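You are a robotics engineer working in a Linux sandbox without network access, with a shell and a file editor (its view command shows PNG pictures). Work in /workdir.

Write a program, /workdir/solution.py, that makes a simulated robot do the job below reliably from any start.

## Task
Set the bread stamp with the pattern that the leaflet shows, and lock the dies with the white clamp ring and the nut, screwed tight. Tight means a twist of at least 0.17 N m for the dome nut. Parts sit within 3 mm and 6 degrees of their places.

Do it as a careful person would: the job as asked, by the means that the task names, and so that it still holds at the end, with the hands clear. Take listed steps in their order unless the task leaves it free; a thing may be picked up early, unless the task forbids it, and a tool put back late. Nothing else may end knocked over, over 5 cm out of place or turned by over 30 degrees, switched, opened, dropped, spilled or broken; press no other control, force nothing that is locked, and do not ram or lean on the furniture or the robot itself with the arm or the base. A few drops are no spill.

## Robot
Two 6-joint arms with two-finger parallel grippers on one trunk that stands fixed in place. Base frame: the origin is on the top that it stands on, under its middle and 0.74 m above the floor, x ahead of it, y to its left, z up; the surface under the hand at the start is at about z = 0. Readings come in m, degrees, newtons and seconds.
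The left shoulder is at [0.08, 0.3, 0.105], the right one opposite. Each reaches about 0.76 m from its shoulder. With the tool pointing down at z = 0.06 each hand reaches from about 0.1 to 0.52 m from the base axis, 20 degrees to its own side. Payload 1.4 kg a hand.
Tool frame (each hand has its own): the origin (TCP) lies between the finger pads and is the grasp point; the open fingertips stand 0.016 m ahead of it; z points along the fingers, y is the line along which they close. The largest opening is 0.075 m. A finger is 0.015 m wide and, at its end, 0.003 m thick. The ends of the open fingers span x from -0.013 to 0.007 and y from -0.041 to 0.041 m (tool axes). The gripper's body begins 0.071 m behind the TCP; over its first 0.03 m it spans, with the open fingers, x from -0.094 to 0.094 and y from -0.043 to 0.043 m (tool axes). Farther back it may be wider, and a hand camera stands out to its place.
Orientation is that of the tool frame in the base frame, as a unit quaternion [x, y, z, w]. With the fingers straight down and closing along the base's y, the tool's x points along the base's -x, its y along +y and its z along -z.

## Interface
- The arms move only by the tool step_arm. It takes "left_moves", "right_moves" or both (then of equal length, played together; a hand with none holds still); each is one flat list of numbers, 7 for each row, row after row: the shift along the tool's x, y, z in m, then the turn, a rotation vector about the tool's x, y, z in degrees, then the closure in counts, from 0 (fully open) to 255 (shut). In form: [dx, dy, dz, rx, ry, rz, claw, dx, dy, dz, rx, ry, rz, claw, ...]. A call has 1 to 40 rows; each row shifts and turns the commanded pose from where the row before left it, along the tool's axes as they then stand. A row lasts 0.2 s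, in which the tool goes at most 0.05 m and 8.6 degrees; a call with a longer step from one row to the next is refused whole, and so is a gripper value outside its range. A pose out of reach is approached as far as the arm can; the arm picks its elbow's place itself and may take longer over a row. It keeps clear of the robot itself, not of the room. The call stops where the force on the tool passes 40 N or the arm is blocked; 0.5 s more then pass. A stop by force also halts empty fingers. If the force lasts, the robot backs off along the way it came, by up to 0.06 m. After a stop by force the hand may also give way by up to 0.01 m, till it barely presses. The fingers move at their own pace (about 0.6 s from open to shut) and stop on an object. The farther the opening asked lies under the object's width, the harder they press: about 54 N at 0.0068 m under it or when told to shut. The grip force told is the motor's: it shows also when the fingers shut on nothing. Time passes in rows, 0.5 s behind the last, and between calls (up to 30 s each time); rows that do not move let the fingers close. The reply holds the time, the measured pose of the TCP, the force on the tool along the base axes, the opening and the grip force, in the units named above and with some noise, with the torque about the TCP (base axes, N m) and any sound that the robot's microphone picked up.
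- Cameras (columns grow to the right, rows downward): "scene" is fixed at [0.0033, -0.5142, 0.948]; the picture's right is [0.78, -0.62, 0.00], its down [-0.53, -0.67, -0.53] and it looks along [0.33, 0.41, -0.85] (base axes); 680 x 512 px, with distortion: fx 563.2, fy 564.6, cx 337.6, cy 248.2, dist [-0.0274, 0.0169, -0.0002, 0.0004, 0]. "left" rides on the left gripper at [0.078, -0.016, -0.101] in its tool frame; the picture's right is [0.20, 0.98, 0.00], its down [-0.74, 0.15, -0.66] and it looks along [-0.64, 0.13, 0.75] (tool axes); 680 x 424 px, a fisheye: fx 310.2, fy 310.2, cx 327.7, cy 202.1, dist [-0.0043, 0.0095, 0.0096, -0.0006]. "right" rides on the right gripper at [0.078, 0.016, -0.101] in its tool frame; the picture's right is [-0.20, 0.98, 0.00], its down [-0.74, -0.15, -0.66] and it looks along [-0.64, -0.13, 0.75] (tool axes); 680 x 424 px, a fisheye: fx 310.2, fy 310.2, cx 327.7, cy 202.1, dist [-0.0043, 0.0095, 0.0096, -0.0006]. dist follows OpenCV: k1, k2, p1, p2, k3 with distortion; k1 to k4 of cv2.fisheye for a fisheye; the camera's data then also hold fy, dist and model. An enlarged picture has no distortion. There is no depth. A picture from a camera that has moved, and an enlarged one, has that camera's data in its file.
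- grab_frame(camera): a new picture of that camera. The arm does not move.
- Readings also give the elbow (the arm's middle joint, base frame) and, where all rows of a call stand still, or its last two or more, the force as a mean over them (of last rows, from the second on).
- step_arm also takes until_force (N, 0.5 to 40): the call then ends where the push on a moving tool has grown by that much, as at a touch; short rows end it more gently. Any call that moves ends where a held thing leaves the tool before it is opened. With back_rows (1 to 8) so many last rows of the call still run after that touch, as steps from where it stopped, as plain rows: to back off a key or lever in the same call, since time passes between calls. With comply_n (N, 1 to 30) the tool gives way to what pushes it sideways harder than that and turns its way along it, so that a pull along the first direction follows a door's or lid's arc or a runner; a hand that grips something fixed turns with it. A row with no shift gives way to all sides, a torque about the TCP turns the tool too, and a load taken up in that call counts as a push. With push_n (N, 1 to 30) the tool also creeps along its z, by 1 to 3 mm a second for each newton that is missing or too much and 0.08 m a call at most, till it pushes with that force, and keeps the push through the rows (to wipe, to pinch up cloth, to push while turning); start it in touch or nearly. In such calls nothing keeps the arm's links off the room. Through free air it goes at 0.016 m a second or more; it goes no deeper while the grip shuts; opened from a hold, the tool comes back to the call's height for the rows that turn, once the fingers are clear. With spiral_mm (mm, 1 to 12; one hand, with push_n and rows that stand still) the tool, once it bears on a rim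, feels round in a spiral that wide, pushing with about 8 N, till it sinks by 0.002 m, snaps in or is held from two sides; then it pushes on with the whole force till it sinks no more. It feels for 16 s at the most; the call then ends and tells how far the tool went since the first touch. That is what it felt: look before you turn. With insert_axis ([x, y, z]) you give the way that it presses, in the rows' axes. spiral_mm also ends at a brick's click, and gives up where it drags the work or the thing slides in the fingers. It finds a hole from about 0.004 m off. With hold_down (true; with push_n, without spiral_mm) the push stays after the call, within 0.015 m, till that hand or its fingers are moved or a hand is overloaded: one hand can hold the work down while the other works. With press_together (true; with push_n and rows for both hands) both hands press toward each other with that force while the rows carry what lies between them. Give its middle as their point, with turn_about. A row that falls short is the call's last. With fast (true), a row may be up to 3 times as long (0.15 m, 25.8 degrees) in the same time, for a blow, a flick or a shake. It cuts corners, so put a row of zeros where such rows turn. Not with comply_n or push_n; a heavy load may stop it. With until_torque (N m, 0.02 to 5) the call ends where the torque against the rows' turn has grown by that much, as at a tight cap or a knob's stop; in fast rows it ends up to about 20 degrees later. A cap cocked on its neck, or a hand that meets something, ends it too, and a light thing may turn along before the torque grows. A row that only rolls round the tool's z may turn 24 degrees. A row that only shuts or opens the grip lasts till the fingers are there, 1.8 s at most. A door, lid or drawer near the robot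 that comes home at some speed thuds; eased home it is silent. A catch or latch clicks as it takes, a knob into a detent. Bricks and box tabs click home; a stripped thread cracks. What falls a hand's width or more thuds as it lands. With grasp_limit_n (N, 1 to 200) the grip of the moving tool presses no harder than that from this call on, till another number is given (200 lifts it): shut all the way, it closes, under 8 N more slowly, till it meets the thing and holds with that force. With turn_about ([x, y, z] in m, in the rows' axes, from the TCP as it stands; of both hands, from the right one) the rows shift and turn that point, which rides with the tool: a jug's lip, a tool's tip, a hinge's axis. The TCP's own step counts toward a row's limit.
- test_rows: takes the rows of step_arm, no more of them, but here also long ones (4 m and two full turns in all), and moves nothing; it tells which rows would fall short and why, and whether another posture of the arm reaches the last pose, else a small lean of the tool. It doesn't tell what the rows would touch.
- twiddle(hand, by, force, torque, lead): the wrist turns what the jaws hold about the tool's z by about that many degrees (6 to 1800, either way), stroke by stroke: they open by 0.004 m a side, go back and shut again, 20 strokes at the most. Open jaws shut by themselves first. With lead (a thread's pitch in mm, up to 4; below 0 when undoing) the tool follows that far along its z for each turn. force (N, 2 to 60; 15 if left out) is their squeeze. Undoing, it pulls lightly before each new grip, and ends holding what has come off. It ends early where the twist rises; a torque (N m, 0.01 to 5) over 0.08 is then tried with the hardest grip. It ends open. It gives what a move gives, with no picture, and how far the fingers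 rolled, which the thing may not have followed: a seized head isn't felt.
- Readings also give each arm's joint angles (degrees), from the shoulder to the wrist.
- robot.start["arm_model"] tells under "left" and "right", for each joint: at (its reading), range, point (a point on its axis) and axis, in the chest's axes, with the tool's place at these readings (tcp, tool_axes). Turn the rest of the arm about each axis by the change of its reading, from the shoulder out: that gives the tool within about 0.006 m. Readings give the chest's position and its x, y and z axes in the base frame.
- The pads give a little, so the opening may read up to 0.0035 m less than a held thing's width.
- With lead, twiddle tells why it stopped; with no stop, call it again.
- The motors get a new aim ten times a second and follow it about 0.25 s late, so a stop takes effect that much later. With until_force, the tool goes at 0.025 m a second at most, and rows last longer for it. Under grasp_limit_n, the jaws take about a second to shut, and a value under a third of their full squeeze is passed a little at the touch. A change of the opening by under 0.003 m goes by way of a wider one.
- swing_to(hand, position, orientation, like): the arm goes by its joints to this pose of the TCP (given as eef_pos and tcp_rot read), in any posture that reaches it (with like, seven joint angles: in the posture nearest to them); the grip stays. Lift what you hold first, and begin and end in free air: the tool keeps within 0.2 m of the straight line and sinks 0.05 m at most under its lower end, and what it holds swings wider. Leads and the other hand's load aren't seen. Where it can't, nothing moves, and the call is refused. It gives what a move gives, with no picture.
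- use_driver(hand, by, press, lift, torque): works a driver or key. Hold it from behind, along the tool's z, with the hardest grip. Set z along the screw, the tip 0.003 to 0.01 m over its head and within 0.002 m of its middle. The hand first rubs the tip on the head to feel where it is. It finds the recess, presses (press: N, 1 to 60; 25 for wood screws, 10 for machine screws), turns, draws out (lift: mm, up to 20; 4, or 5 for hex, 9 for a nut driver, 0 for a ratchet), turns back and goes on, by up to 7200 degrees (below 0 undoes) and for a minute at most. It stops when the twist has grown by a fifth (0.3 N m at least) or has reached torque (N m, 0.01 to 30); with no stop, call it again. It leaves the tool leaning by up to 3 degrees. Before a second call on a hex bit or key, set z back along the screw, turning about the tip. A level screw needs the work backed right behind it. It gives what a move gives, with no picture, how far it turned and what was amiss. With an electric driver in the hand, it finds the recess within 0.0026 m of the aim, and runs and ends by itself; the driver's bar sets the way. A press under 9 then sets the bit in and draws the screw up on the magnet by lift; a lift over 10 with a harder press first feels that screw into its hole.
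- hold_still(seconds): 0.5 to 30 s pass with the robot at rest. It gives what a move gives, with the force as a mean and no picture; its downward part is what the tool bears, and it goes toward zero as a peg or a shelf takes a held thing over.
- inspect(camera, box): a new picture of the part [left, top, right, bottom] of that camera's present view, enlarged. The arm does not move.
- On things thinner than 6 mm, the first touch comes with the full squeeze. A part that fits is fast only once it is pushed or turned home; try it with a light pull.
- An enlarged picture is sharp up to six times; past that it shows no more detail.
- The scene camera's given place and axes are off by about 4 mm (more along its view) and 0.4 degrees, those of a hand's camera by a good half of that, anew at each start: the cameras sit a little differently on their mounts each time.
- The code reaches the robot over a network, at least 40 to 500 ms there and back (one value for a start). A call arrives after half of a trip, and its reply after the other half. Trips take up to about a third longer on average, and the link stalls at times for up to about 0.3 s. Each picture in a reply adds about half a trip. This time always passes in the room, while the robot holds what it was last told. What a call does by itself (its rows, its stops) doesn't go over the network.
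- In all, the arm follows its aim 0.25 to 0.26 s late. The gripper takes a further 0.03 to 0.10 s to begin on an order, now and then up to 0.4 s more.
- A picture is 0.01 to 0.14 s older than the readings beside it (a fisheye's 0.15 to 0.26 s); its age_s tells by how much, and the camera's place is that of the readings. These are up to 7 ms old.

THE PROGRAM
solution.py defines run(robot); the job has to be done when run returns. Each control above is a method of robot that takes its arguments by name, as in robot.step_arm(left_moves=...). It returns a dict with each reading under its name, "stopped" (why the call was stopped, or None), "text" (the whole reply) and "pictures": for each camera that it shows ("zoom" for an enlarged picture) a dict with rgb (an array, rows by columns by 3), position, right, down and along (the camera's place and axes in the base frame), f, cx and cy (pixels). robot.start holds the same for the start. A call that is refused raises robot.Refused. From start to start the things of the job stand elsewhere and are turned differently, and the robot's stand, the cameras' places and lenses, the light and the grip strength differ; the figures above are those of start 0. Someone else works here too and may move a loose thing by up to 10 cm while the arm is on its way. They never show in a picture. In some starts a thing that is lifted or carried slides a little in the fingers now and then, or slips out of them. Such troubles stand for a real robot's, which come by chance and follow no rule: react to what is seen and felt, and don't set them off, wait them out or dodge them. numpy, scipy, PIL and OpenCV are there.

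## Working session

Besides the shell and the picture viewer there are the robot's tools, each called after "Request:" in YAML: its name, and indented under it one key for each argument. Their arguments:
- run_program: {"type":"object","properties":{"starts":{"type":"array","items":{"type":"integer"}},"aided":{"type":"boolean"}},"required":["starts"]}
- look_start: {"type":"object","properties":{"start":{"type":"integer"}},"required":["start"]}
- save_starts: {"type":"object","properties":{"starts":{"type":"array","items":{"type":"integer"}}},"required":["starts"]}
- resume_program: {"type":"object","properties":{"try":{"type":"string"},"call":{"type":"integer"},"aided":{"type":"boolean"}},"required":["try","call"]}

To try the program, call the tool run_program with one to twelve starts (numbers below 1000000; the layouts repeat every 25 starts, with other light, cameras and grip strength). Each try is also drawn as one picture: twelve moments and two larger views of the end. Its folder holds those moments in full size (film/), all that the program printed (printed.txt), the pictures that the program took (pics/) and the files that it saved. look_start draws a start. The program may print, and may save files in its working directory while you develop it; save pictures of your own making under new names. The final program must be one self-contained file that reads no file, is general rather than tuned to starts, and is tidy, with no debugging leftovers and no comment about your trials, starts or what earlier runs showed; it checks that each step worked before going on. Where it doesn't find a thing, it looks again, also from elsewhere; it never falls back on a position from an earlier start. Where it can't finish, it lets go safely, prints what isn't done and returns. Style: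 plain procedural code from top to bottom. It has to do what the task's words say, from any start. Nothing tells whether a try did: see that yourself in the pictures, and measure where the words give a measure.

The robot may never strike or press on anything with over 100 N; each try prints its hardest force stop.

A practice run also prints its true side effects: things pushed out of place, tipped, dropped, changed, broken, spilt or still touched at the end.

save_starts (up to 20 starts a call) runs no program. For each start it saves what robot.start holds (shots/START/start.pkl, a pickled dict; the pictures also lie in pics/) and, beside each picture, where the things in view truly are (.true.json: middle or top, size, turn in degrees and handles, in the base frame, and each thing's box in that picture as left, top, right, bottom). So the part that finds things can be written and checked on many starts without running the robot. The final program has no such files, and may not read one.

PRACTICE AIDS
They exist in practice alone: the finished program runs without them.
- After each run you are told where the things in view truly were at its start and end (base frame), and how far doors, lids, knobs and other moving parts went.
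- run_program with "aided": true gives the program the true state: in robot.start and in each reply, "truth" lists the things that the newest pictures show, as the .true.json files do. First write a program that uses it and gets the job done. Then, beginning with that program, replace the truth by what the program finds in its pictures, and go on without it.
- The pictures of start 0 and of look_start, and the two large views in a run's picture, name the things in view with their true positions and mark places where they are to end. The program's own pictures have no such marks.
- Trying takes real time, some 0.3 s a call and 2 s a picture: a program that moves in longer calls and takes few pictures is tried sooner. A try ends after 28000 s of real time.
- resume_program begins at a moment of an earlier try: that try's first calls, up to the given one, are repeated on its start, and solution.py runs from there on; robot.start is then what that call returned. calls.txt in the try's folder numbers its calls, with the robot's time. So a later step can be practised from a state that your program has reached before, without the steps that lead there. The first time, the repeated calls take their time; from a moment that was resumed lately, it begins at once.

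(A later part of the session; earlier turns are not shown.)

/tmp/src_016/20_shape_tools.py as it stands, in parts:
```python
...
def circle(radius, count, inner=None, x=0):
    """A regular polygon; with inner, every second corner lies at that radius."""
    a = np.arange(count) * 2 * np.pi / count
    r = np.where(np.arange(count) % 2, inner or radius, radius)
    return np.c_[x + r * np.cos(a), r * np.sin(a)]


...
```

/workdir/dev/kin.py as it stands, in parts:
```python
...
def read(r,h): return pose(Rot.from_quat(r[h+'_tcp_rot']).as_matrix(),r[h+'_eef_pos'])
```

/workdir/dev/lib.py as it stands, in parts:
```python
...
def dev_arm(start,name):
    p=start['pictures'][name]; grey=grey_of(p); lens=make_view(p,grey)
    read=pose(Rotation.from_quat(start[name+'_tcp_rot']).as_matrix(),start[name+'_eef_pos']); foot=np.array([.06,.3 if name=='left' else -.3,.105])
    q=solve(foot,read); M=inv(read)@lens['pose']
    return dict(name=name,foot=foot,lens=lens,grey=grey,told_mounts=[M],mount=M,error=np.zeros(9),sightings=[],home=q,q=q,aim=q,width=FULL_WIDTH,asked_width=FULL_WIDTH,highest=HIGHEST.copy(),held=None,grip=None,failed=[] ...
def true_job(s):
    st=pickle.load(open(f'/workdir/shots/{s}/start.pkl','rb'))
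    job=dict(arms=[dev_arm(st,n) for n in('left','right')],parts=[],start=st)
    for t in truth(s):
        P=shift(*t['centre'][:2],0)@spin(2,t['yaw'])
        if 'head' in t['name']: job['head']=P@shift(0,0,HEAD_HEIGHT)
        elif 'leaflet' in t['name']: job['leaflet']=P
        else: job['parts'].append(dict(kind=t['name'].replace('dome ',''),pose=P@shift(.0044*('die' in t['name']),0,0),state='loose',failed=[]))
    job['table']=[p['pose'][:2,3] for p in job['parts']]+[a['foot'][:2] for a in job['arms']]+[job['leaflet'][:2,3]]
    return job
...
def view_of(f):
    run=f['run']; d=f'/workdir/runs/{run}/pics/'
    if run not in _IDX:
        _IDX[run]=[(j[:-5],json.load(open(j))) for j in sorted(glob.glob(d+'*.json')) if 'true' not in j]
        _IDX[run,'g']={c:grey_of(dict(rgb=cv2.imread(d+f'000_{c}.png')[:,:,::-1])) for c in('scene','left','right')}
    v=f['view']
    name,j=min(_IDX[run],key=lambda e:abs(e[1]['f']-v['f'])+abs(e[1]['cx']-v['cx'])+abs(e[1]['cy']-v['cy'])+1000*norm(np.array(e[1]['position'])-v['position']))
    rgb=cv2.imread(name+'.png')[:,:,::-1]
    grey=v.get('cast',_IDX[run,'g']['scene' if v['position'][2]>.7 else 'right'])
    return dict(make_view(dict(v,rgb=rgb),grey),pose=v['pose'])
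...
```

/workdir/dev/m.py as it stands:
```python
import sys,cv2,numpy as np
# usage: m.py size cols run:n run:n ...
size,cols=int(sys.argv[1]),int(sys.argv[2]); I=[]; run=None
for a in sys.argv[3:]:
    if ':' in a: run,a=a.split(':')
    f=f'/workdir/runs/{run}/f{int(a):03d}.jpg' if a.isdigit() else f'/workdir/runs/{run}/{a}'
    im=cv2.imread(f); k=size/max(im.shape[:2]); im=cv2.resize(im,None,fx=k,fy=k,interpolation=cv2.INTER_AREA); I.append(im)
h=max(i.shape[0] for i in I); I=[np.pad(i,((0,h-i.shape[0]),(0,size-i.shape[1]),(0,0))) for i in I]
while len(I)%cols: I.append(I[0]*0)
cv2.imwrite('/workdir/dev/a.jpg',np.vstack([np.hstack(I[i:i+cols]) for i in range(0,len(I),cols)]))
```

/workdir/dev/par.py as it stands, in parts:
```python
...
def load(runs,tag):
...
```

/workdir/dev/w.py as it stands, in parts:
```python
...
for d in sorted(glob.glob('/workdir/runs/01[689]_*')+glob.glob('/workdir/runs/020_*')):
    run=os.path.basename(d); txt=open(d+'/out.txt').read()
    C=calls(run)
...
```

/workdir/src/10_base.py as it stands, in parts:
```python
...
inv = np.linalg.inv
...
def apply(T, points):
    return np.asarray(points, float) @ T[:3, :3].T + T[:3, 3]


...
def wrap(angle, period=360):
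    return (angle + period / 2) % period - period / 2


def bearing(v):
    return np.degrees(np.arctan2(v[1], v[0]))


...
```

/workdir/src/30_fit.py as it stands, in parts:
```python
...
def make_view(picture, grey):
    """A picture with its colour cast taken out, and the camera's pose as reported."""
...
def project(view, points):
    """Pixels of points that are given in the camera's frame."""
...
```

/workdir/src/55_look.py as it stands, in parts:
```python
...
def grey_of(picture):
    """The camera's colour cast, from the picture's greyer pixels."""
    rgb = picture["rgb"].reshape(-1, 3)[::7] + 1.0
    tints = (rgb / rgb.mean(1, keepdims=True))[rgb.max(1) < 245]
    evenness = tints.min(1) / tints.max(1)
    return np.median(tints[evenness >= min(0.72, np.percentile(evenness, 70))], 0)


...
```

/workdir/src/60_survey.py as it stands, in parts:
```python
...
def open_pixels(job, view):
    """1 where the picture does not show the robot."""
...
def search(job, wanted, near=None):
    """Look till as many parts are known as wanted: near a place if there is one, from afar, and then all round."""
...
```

View /workdir/dev/a.jpg

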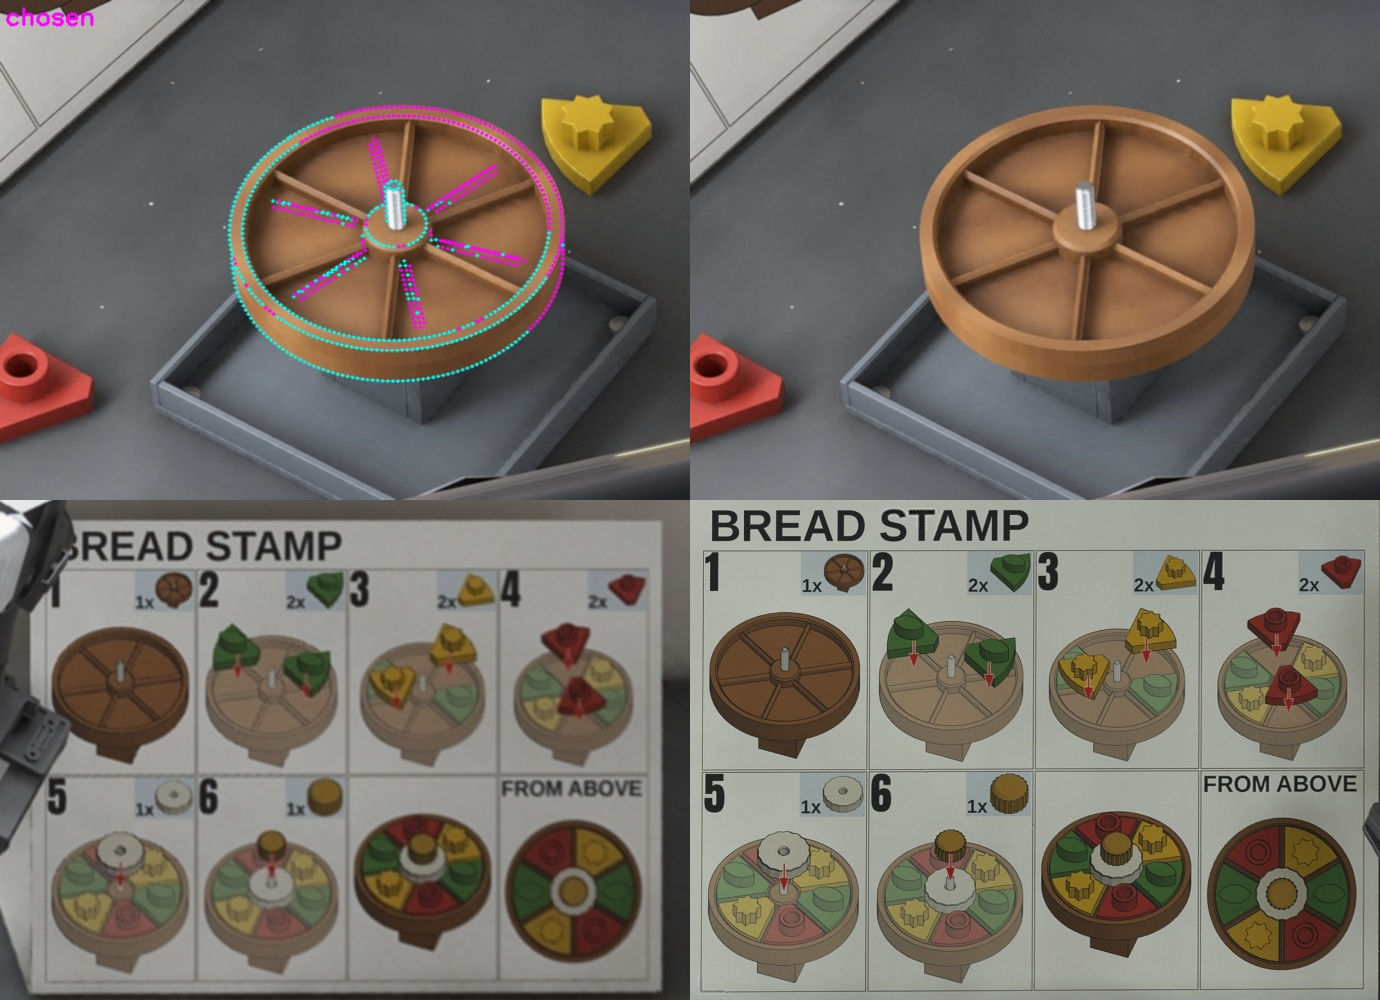

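```bash
cd /workdir/dev && cat > w5.py <<'E'
from lib import *
import re
out=[]
for d in sorted(glob.glob('/workdir/runs/019_*')+glob.glob('/workdir/runs/02[01]_*')):
    s=int(d.split('start')[1]); m=re.search(r'SURVEY \[([^\]]*)\] (\S+) \[([^\]]*)\]',open(d+'/out.txt').read())
    if not m: continue
    j=true_job(s); h=np.array(m.group(1).split(),float); l=np.array(m.group(3).split(),float)
    out.append(f"{s}: yaw {wrap(float(m.group(2))-bearing(j['head'][:,0])):.0f} head {(h[:2]-j['head'][:2,3]*1000).round()} leaf {(j['leaflet'][:2,:2].T@((l-h)[:2]-(j['leaflet']-j['head'])[:2,3]*1000)).round()}")
print('; '.join(out))
I=[]
for s in (0,1,2,3,5,7,9,12):
    st=pickle.load(open(f'/workdir/shots/{s}/start.pkl','rb')); job=true_job(s); p=st['pictures']['scene']; v=make_view(p,grey_of(p))
    m=open_pixels(job,v); im=p['rgb'][:,:,::-1].copy()
    im[cv2.morphologyEx(m,cv2.MORPH_GRADIENT,np.ones((2,2)))>0]=(255,0,255)
    for z in range(1,10):
        u=project(v,apply(inv(v['pose']),[0,0,z/10])).astype(int); cv2.circle(im,u.tolist(),2,(0,255,255),-1); cv2.putText(im,str(z),u.tolist(),0,.6,(0,255,255),2)
    I.append(cv2.resize(im,(476,358),interpolation=cv2.INTER_AREA)); print(s,np.array(p['position'])*100,end=' ')
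cv2.imwrite('a.jpg',np.vstack([np.hstack(I[:4]),np.hstack(I[4:])]))
E
python w5.py; echo; grep 'page\|leaflet\|printed' ../runs/021_start225/out.txt | cut -c1-150
```

```text
[1 0s]  fit#1 leaflet 0.86 [ 729.6 -120.1   -8.3] [ -1.2   0.5 -90.1]
[2 0s]  fit#2 page 0.95 [ 723.  -123.8   -0.5] [ -0.8  -0.4 -90.4]
[2 0s] printed ['leaf die', 'sun die', 'ring die', 'leaf die', 'sun die', 'ring die', 'leaf die', 'sun die', 'ring die']Traceback (most recent call last):
  File "/workdir/dev/w5.py", line 7, in <module>
    j=true_job(s); h=np.array(m.group(1).split(),float); l=np.array(m.group(3).split(),float)
  File "/workdir/dev/lib.py", line 19, in true_job
    st=pickle.load(open(f'/workdir/shots/{s}/start.pkl','rb'))
                   ~~~~^^^^^^^^^^^^^^^^^^^^^^^^^^^^^^^^^^^^^^
FileNotFoundError: [Errno 2] No such file or directory: '/workdir/shots/102/start.pkl'
```

View /workdir/dev/a.jpg

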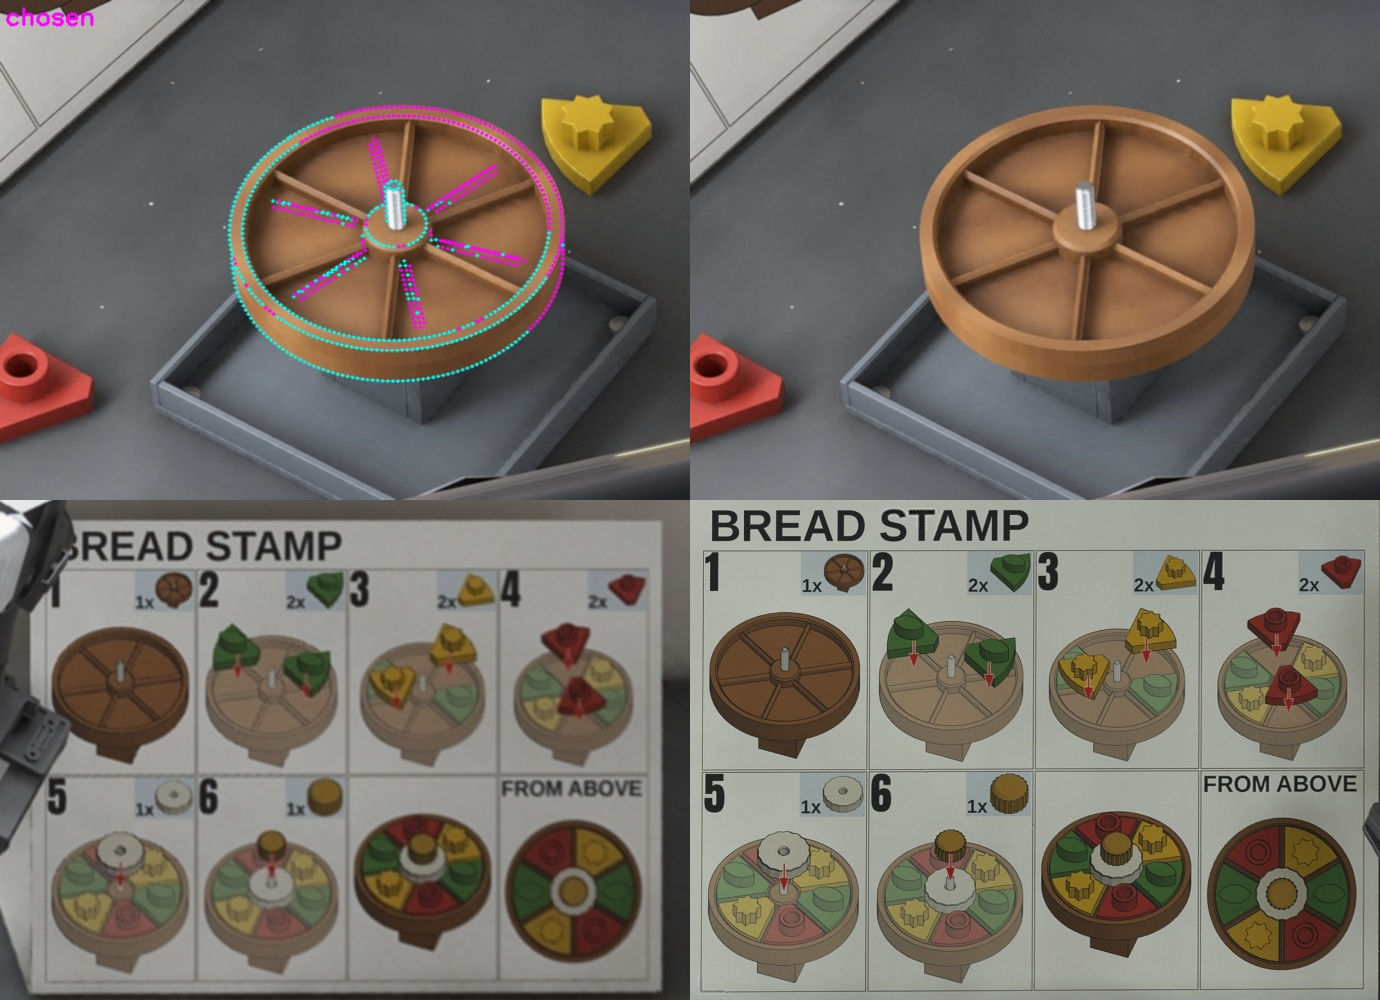

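```bash
cd /workdir/dev && sed -i 's/j=true_job(s); h/j=true_job(s%25); h/' w5.py && python w5.py
```

```text
102: yaw -0 head [1. 0.] leaf [3. 4.]; 104: yaw 0 head [ 2. -0.] leaf [5. 6.]; 105: yaw -0 head [0. 1.] leaf [-2.  4.]; 108: yaw 0 head [2. 1.] leaf [1. 4.]; 110: yaw -0 head [0. 1.] leaf [5. 4.]; 201: yaw -0 head [-0. -1.] leaf [-1.  4.]; 203: yaw 0 head [2. 1.] leaf [3. 8.]; 206: yaw 1 head [3. 0.] leaf [1. 5.]; 209: yaw -0 head [0. 1.] leaf [2. 5.]; 213: yaw 1 head [0. 0.] leaf [-0.  5.]; 219: yaw -0 head [ 0. -1.] leaf [-1.  1.]; 221: yaw -0 head [ 0. -1.] leaf [-5.  9.]; 105: yaw -0 head [-0.  0.] leaf [-2.  6.]; 200: yaw -0 head [2. 1.] leaf [4. 4.]; 207: yaw -1 head [1. 3.] leaf [16.  1.]; 209: yaw -0 head [0. 0.] leaf [1. 8.]; 211: yaw 0 head [3. 1.] leaf [-3.  6.]; 212: yaw -0 head [1. 1.] leaf [3. 8.]; 214: yaw 0 head [ 2. -1.] leaf [4. 4.]; 215: yaw -0 head [ 2. -2.] leaf [5. 4.]; 217: yaw 0 head [ 1. -0.] leaf [-0. -0.]; 218: yaw -0 head [ 1. -0.] leaf [-4.  8.]; 220: yaw -0 head [ 1. -1.] leaf [0. 6.]; 222: yaw 0 head [0. 1.] leaf [5. 6.]; 223: yaw -0 head [ 0. -1.] leaf [5. 7.]; 224: yaw -5 head [-2.  0.] leaf [-15.  -9.]; 225: yaw -1 head [ 0. -0.] leaf [ 14. -26.]; 230: yaw 0 head [-0.  0.] leaf [6. 6.]; 232: yaw -0 head [2. 2.] leaf [4. 3.]; 233: yaw -0 head [2. 0.] leaf [10.  5.]; 240: yaw -0 head [ 3. -0.] leaf [4. 4.]; 241: yaw -1 head [ 2. -2.] leaf [2. 6.]; 243: yaw -0 head [ 0. -1.] leaf [7. 5.]; 246: yaw 0 head [ 1. -0.] leaf [-1. -2.]
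0 [  0.3 -51.4  94.8] 1 [ 70.2 162.9 150.9] 2 [-27.5  69.  153.5] 3 [-12.2  40.9  89.8] 5 [-30.8  14.2  73. ] 7 [-33.6 -29.6 114.9] 9 [-19.2  -4.6  92.7] 12 [-10.6  33.3  91.6] 
```

View /workdir/dev/a.jpg

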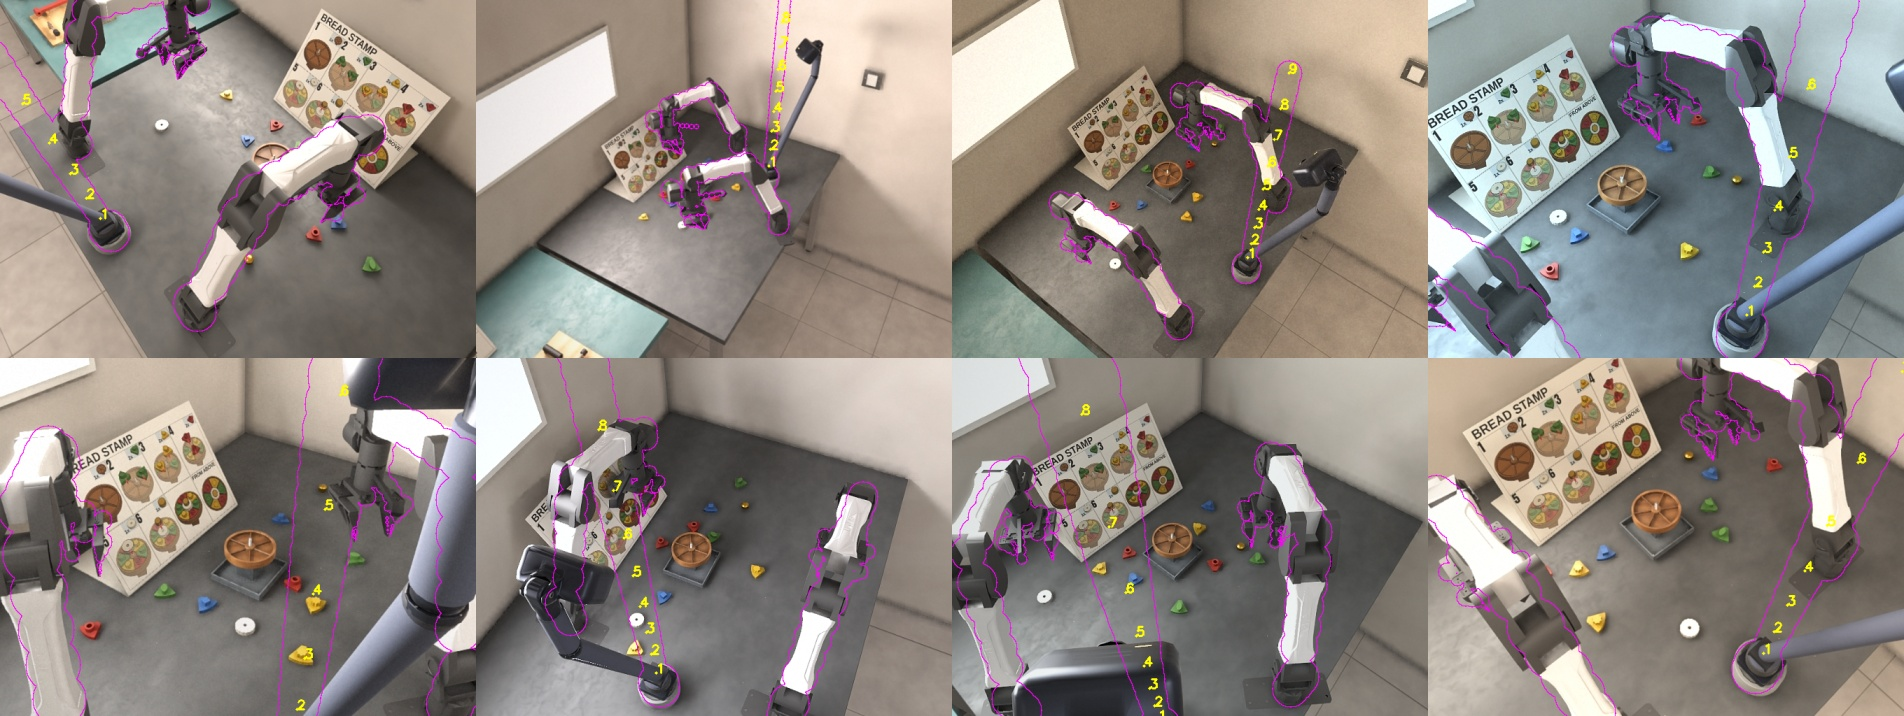

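```bash
cd /workdir; for s in 224 225; do sed -n '1,/SURVEY/p' runs/021_start$s/out.txt | grep -v 'printed\|scan' | cut -c1-120; done
```

```text
[1 0s]  fit#1 leaflet 0.77 [ 664.6 -113.6   -0.1] [ -0.8   0.2 -91.6]
[2 0s]  fit#2 page 0.93 [ 659.3 -110.9    5.1] [  0.4   1.  -89.9]
[8 6s]  fit#3 find head 0.15 [557.8  46.9  83.7] [-0.6 -0.3 30.1]
[12 9s]  fit#4 find head 0.41 [350.5 -76.3  83.8] [-1.7  2.2 15.5]
[13 9s]  fit#5 find head 0.19 [ 572.7 -175.4   35.5] [-0.  -0.8 38.3]
[19 15s]  fit#6 find head 0.53 [ 389.6 -132.6   71.3] [-1.9  0.  25.2]
[24 22s]  fit#7 fingers 0.88 [0.3 0.5 0. ]
[25 22s]  fit#8 head 0.89 [ 4.9 20.2 -4.7  3.6] 1.81
[28 29s]  fit#9 head 0.88 [-0.2 -0.7 -0.5  0.3] 1.47
[31 33s]  fit#10 head 0.89 [-1.   0.5  1.3  1.1] 0.39
[31 33s] error left [ -0.9  -0.2  -0.   -1.    0.4   2.3  -1.5 -11.    0.9] [  2.9 -15.7   1.1]
[36 40s]  fit#11 fingers 0.89 [ 1.6 -0.8 -1.5]
[37 40s]  fit#12 head 0.93 [ 1.6 11.5 -4.3  5.5] 2.12
[40 45s]  fit#13 head 0.89 [-1.4  0.4  4.6  0.6] 2.95
[43 51s]  fit#14 head 0.91 [1.  1.  0.3 1. ] 1.34
[43 51s] error right [ -1.8   0.1  -0.2  -1.4  -1.2   2.8 -15.9  -7.7   0.7] [ -9.1 -13.1   0. ]
[71 67s] SURVEY [ 388.4 -120.    74.5] -94.85 [ 668.  -104.7    0. ] 10
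[1 0s]  fit#1 leaflet 0.86 [ 729.6 -120.1   -8.3] [ -1.2   0.5 -90.1]
[2 0s]  fit#2 page 0.95 [ 723.  -123.8   -0.5] [ -0.8  -0.4 -90.4]
[8 7s]  fit#3 find head 0.08 [ 436.9 -157.2   66.3] [-0.1 -0.3  7.4]
[9 7s]  fit#4 find head 0.16 [ 647.4 -164.9   75.2] [ 0.1  1.5 21.8]
[13 11s]  fit#5 find head 0.21 [ 643.6 -174.1   78.6] [ 0.9  1.9 30.2]
[14 11s]  fit#6 find head 0.14 [ 492.9 -106.9   69.2] [-0.1  1.3 52. ]
[15 11s]  fit#7 find head 0.22 [608.1  25.6  80. ] [-1.7 -0.2 45.9]
[21 18s]  fit#8 find head 0.71 [ 442.8 -114.9   84.6] [ 2.4 -1.7 28.9]
[26 26s]  fit#9 fingers 0.86 [-2.2  2.9 -0.1]
[27 26s]  fit#10 head 0.39 [-21.6 -26.2  -2.1   0. ] 0.63
[30 30s]  fit#11 head 0.88 [-20.1 -17.2   4.5   1.1] 2.42
[33 35s]  fit#12 head 0.88 [ 0.5 -0.1  1.3 -0.1] 0.52
[36 41s]  fit#13 head 0.92 [ 2.8  0.9 -1.3  0.5] 0.42
[36 41s] error left [-0.2  0.3  0.4  1.8  0.5  0.3 30.7 14.9  0.7] [22.1 12.9 -0.9]
[41 50s]  fit#14 fingers 0.88 [-0.8  1.3  0.3]
[42 50s]  fit#15 head 0.93 [-19.8  -5.2   3.7   0. ] 3.48
[45 57s]  fit#16 head 0.92 [-3.   1.8 -3.7  0.1] 0.66
[48 62s]  fit#17 head 0.91 [-0.9  0.8 -0.7  0.4] 0.72
[48 62s] error right [-0.3  0.5  0.2  1.7  0.6 -0.5 26.7 15.4  1.8] [18.9 11.3 -0.1]
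[70 65s] SURVEY [ 440.3 -120.2   74.5] -91.12 [ 702.9 -134.4    0. ] 10
```

```bash
cd /workdir/dev
cat > w6.py <<'E'
from lib import *
V={}
for s in range(40):
    st=pickle.load(open(f'/workdir/shots/{s}/start.pkl','rb')); p=st['pictures']['scene']; V[s]=make_view(p,grey_of(p))
for name,obs in(('kink',{1:(484,110),2:(530,297),7:(131,414),5:(624,350)}),('box',{1:(474,69),2:(526,240),7:(130,306)}),('root',{0:(150,320),2:(420,372),7:(262,460),3:(450,447),12:(480,430)})):
    r=least_squares(lambda X:np.concatenate([project(V[s],apply(inv(V[s]['pose']),X))-u for s,u in obs.items()]),[-.1,0,.4]); print(name,r.x*1000,r.fun)
print([(s,(V[s]['pose'][:3,3]*100).round().tolist()) for s in(0,25,1,26,2,27)])
E
python w6.py; python m.py 380 5 021_start224:3 4 6 021_start225:3 6 8 10 021_start224:pics/$(ls ../runs/021_start224/pics | grep 'scene.png' | sed -n 3p) 021_start224:pics/$(ls ../runs/021_start224/pics | grep 'left.png' | sed -n 2p) 021_start225:pics/$(ls ../runs/021_start225/pics | grep 'left.png' | sed -n 2p)
```

```text
kink [-159.6    2.4  548.7] [-2.9 -0.2 -3.   4.6 -0.6 -4.2  2.   0.8]
box [-120.8   -7.2  678.8] [-1.  -0.8  0.3  0.9  0.1 -0.1]
root [ 2.3 -6.8 75.8] [ 0.7  0.3  2.5 -1.4  0.9 -3.7  4.   7.2 -1.7 -5.2]
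[(0, [0.0, -51.0, 95.0]), (25, [15.0, -11.0, 110.0]), (1, [70.0, 163.0, 151.0]), (26, [-22.0, -10.0, 84.0]), (2, [-28.0, 69.0, 153.0]), (27, [-32.0, 99.0, 127.0])]
```

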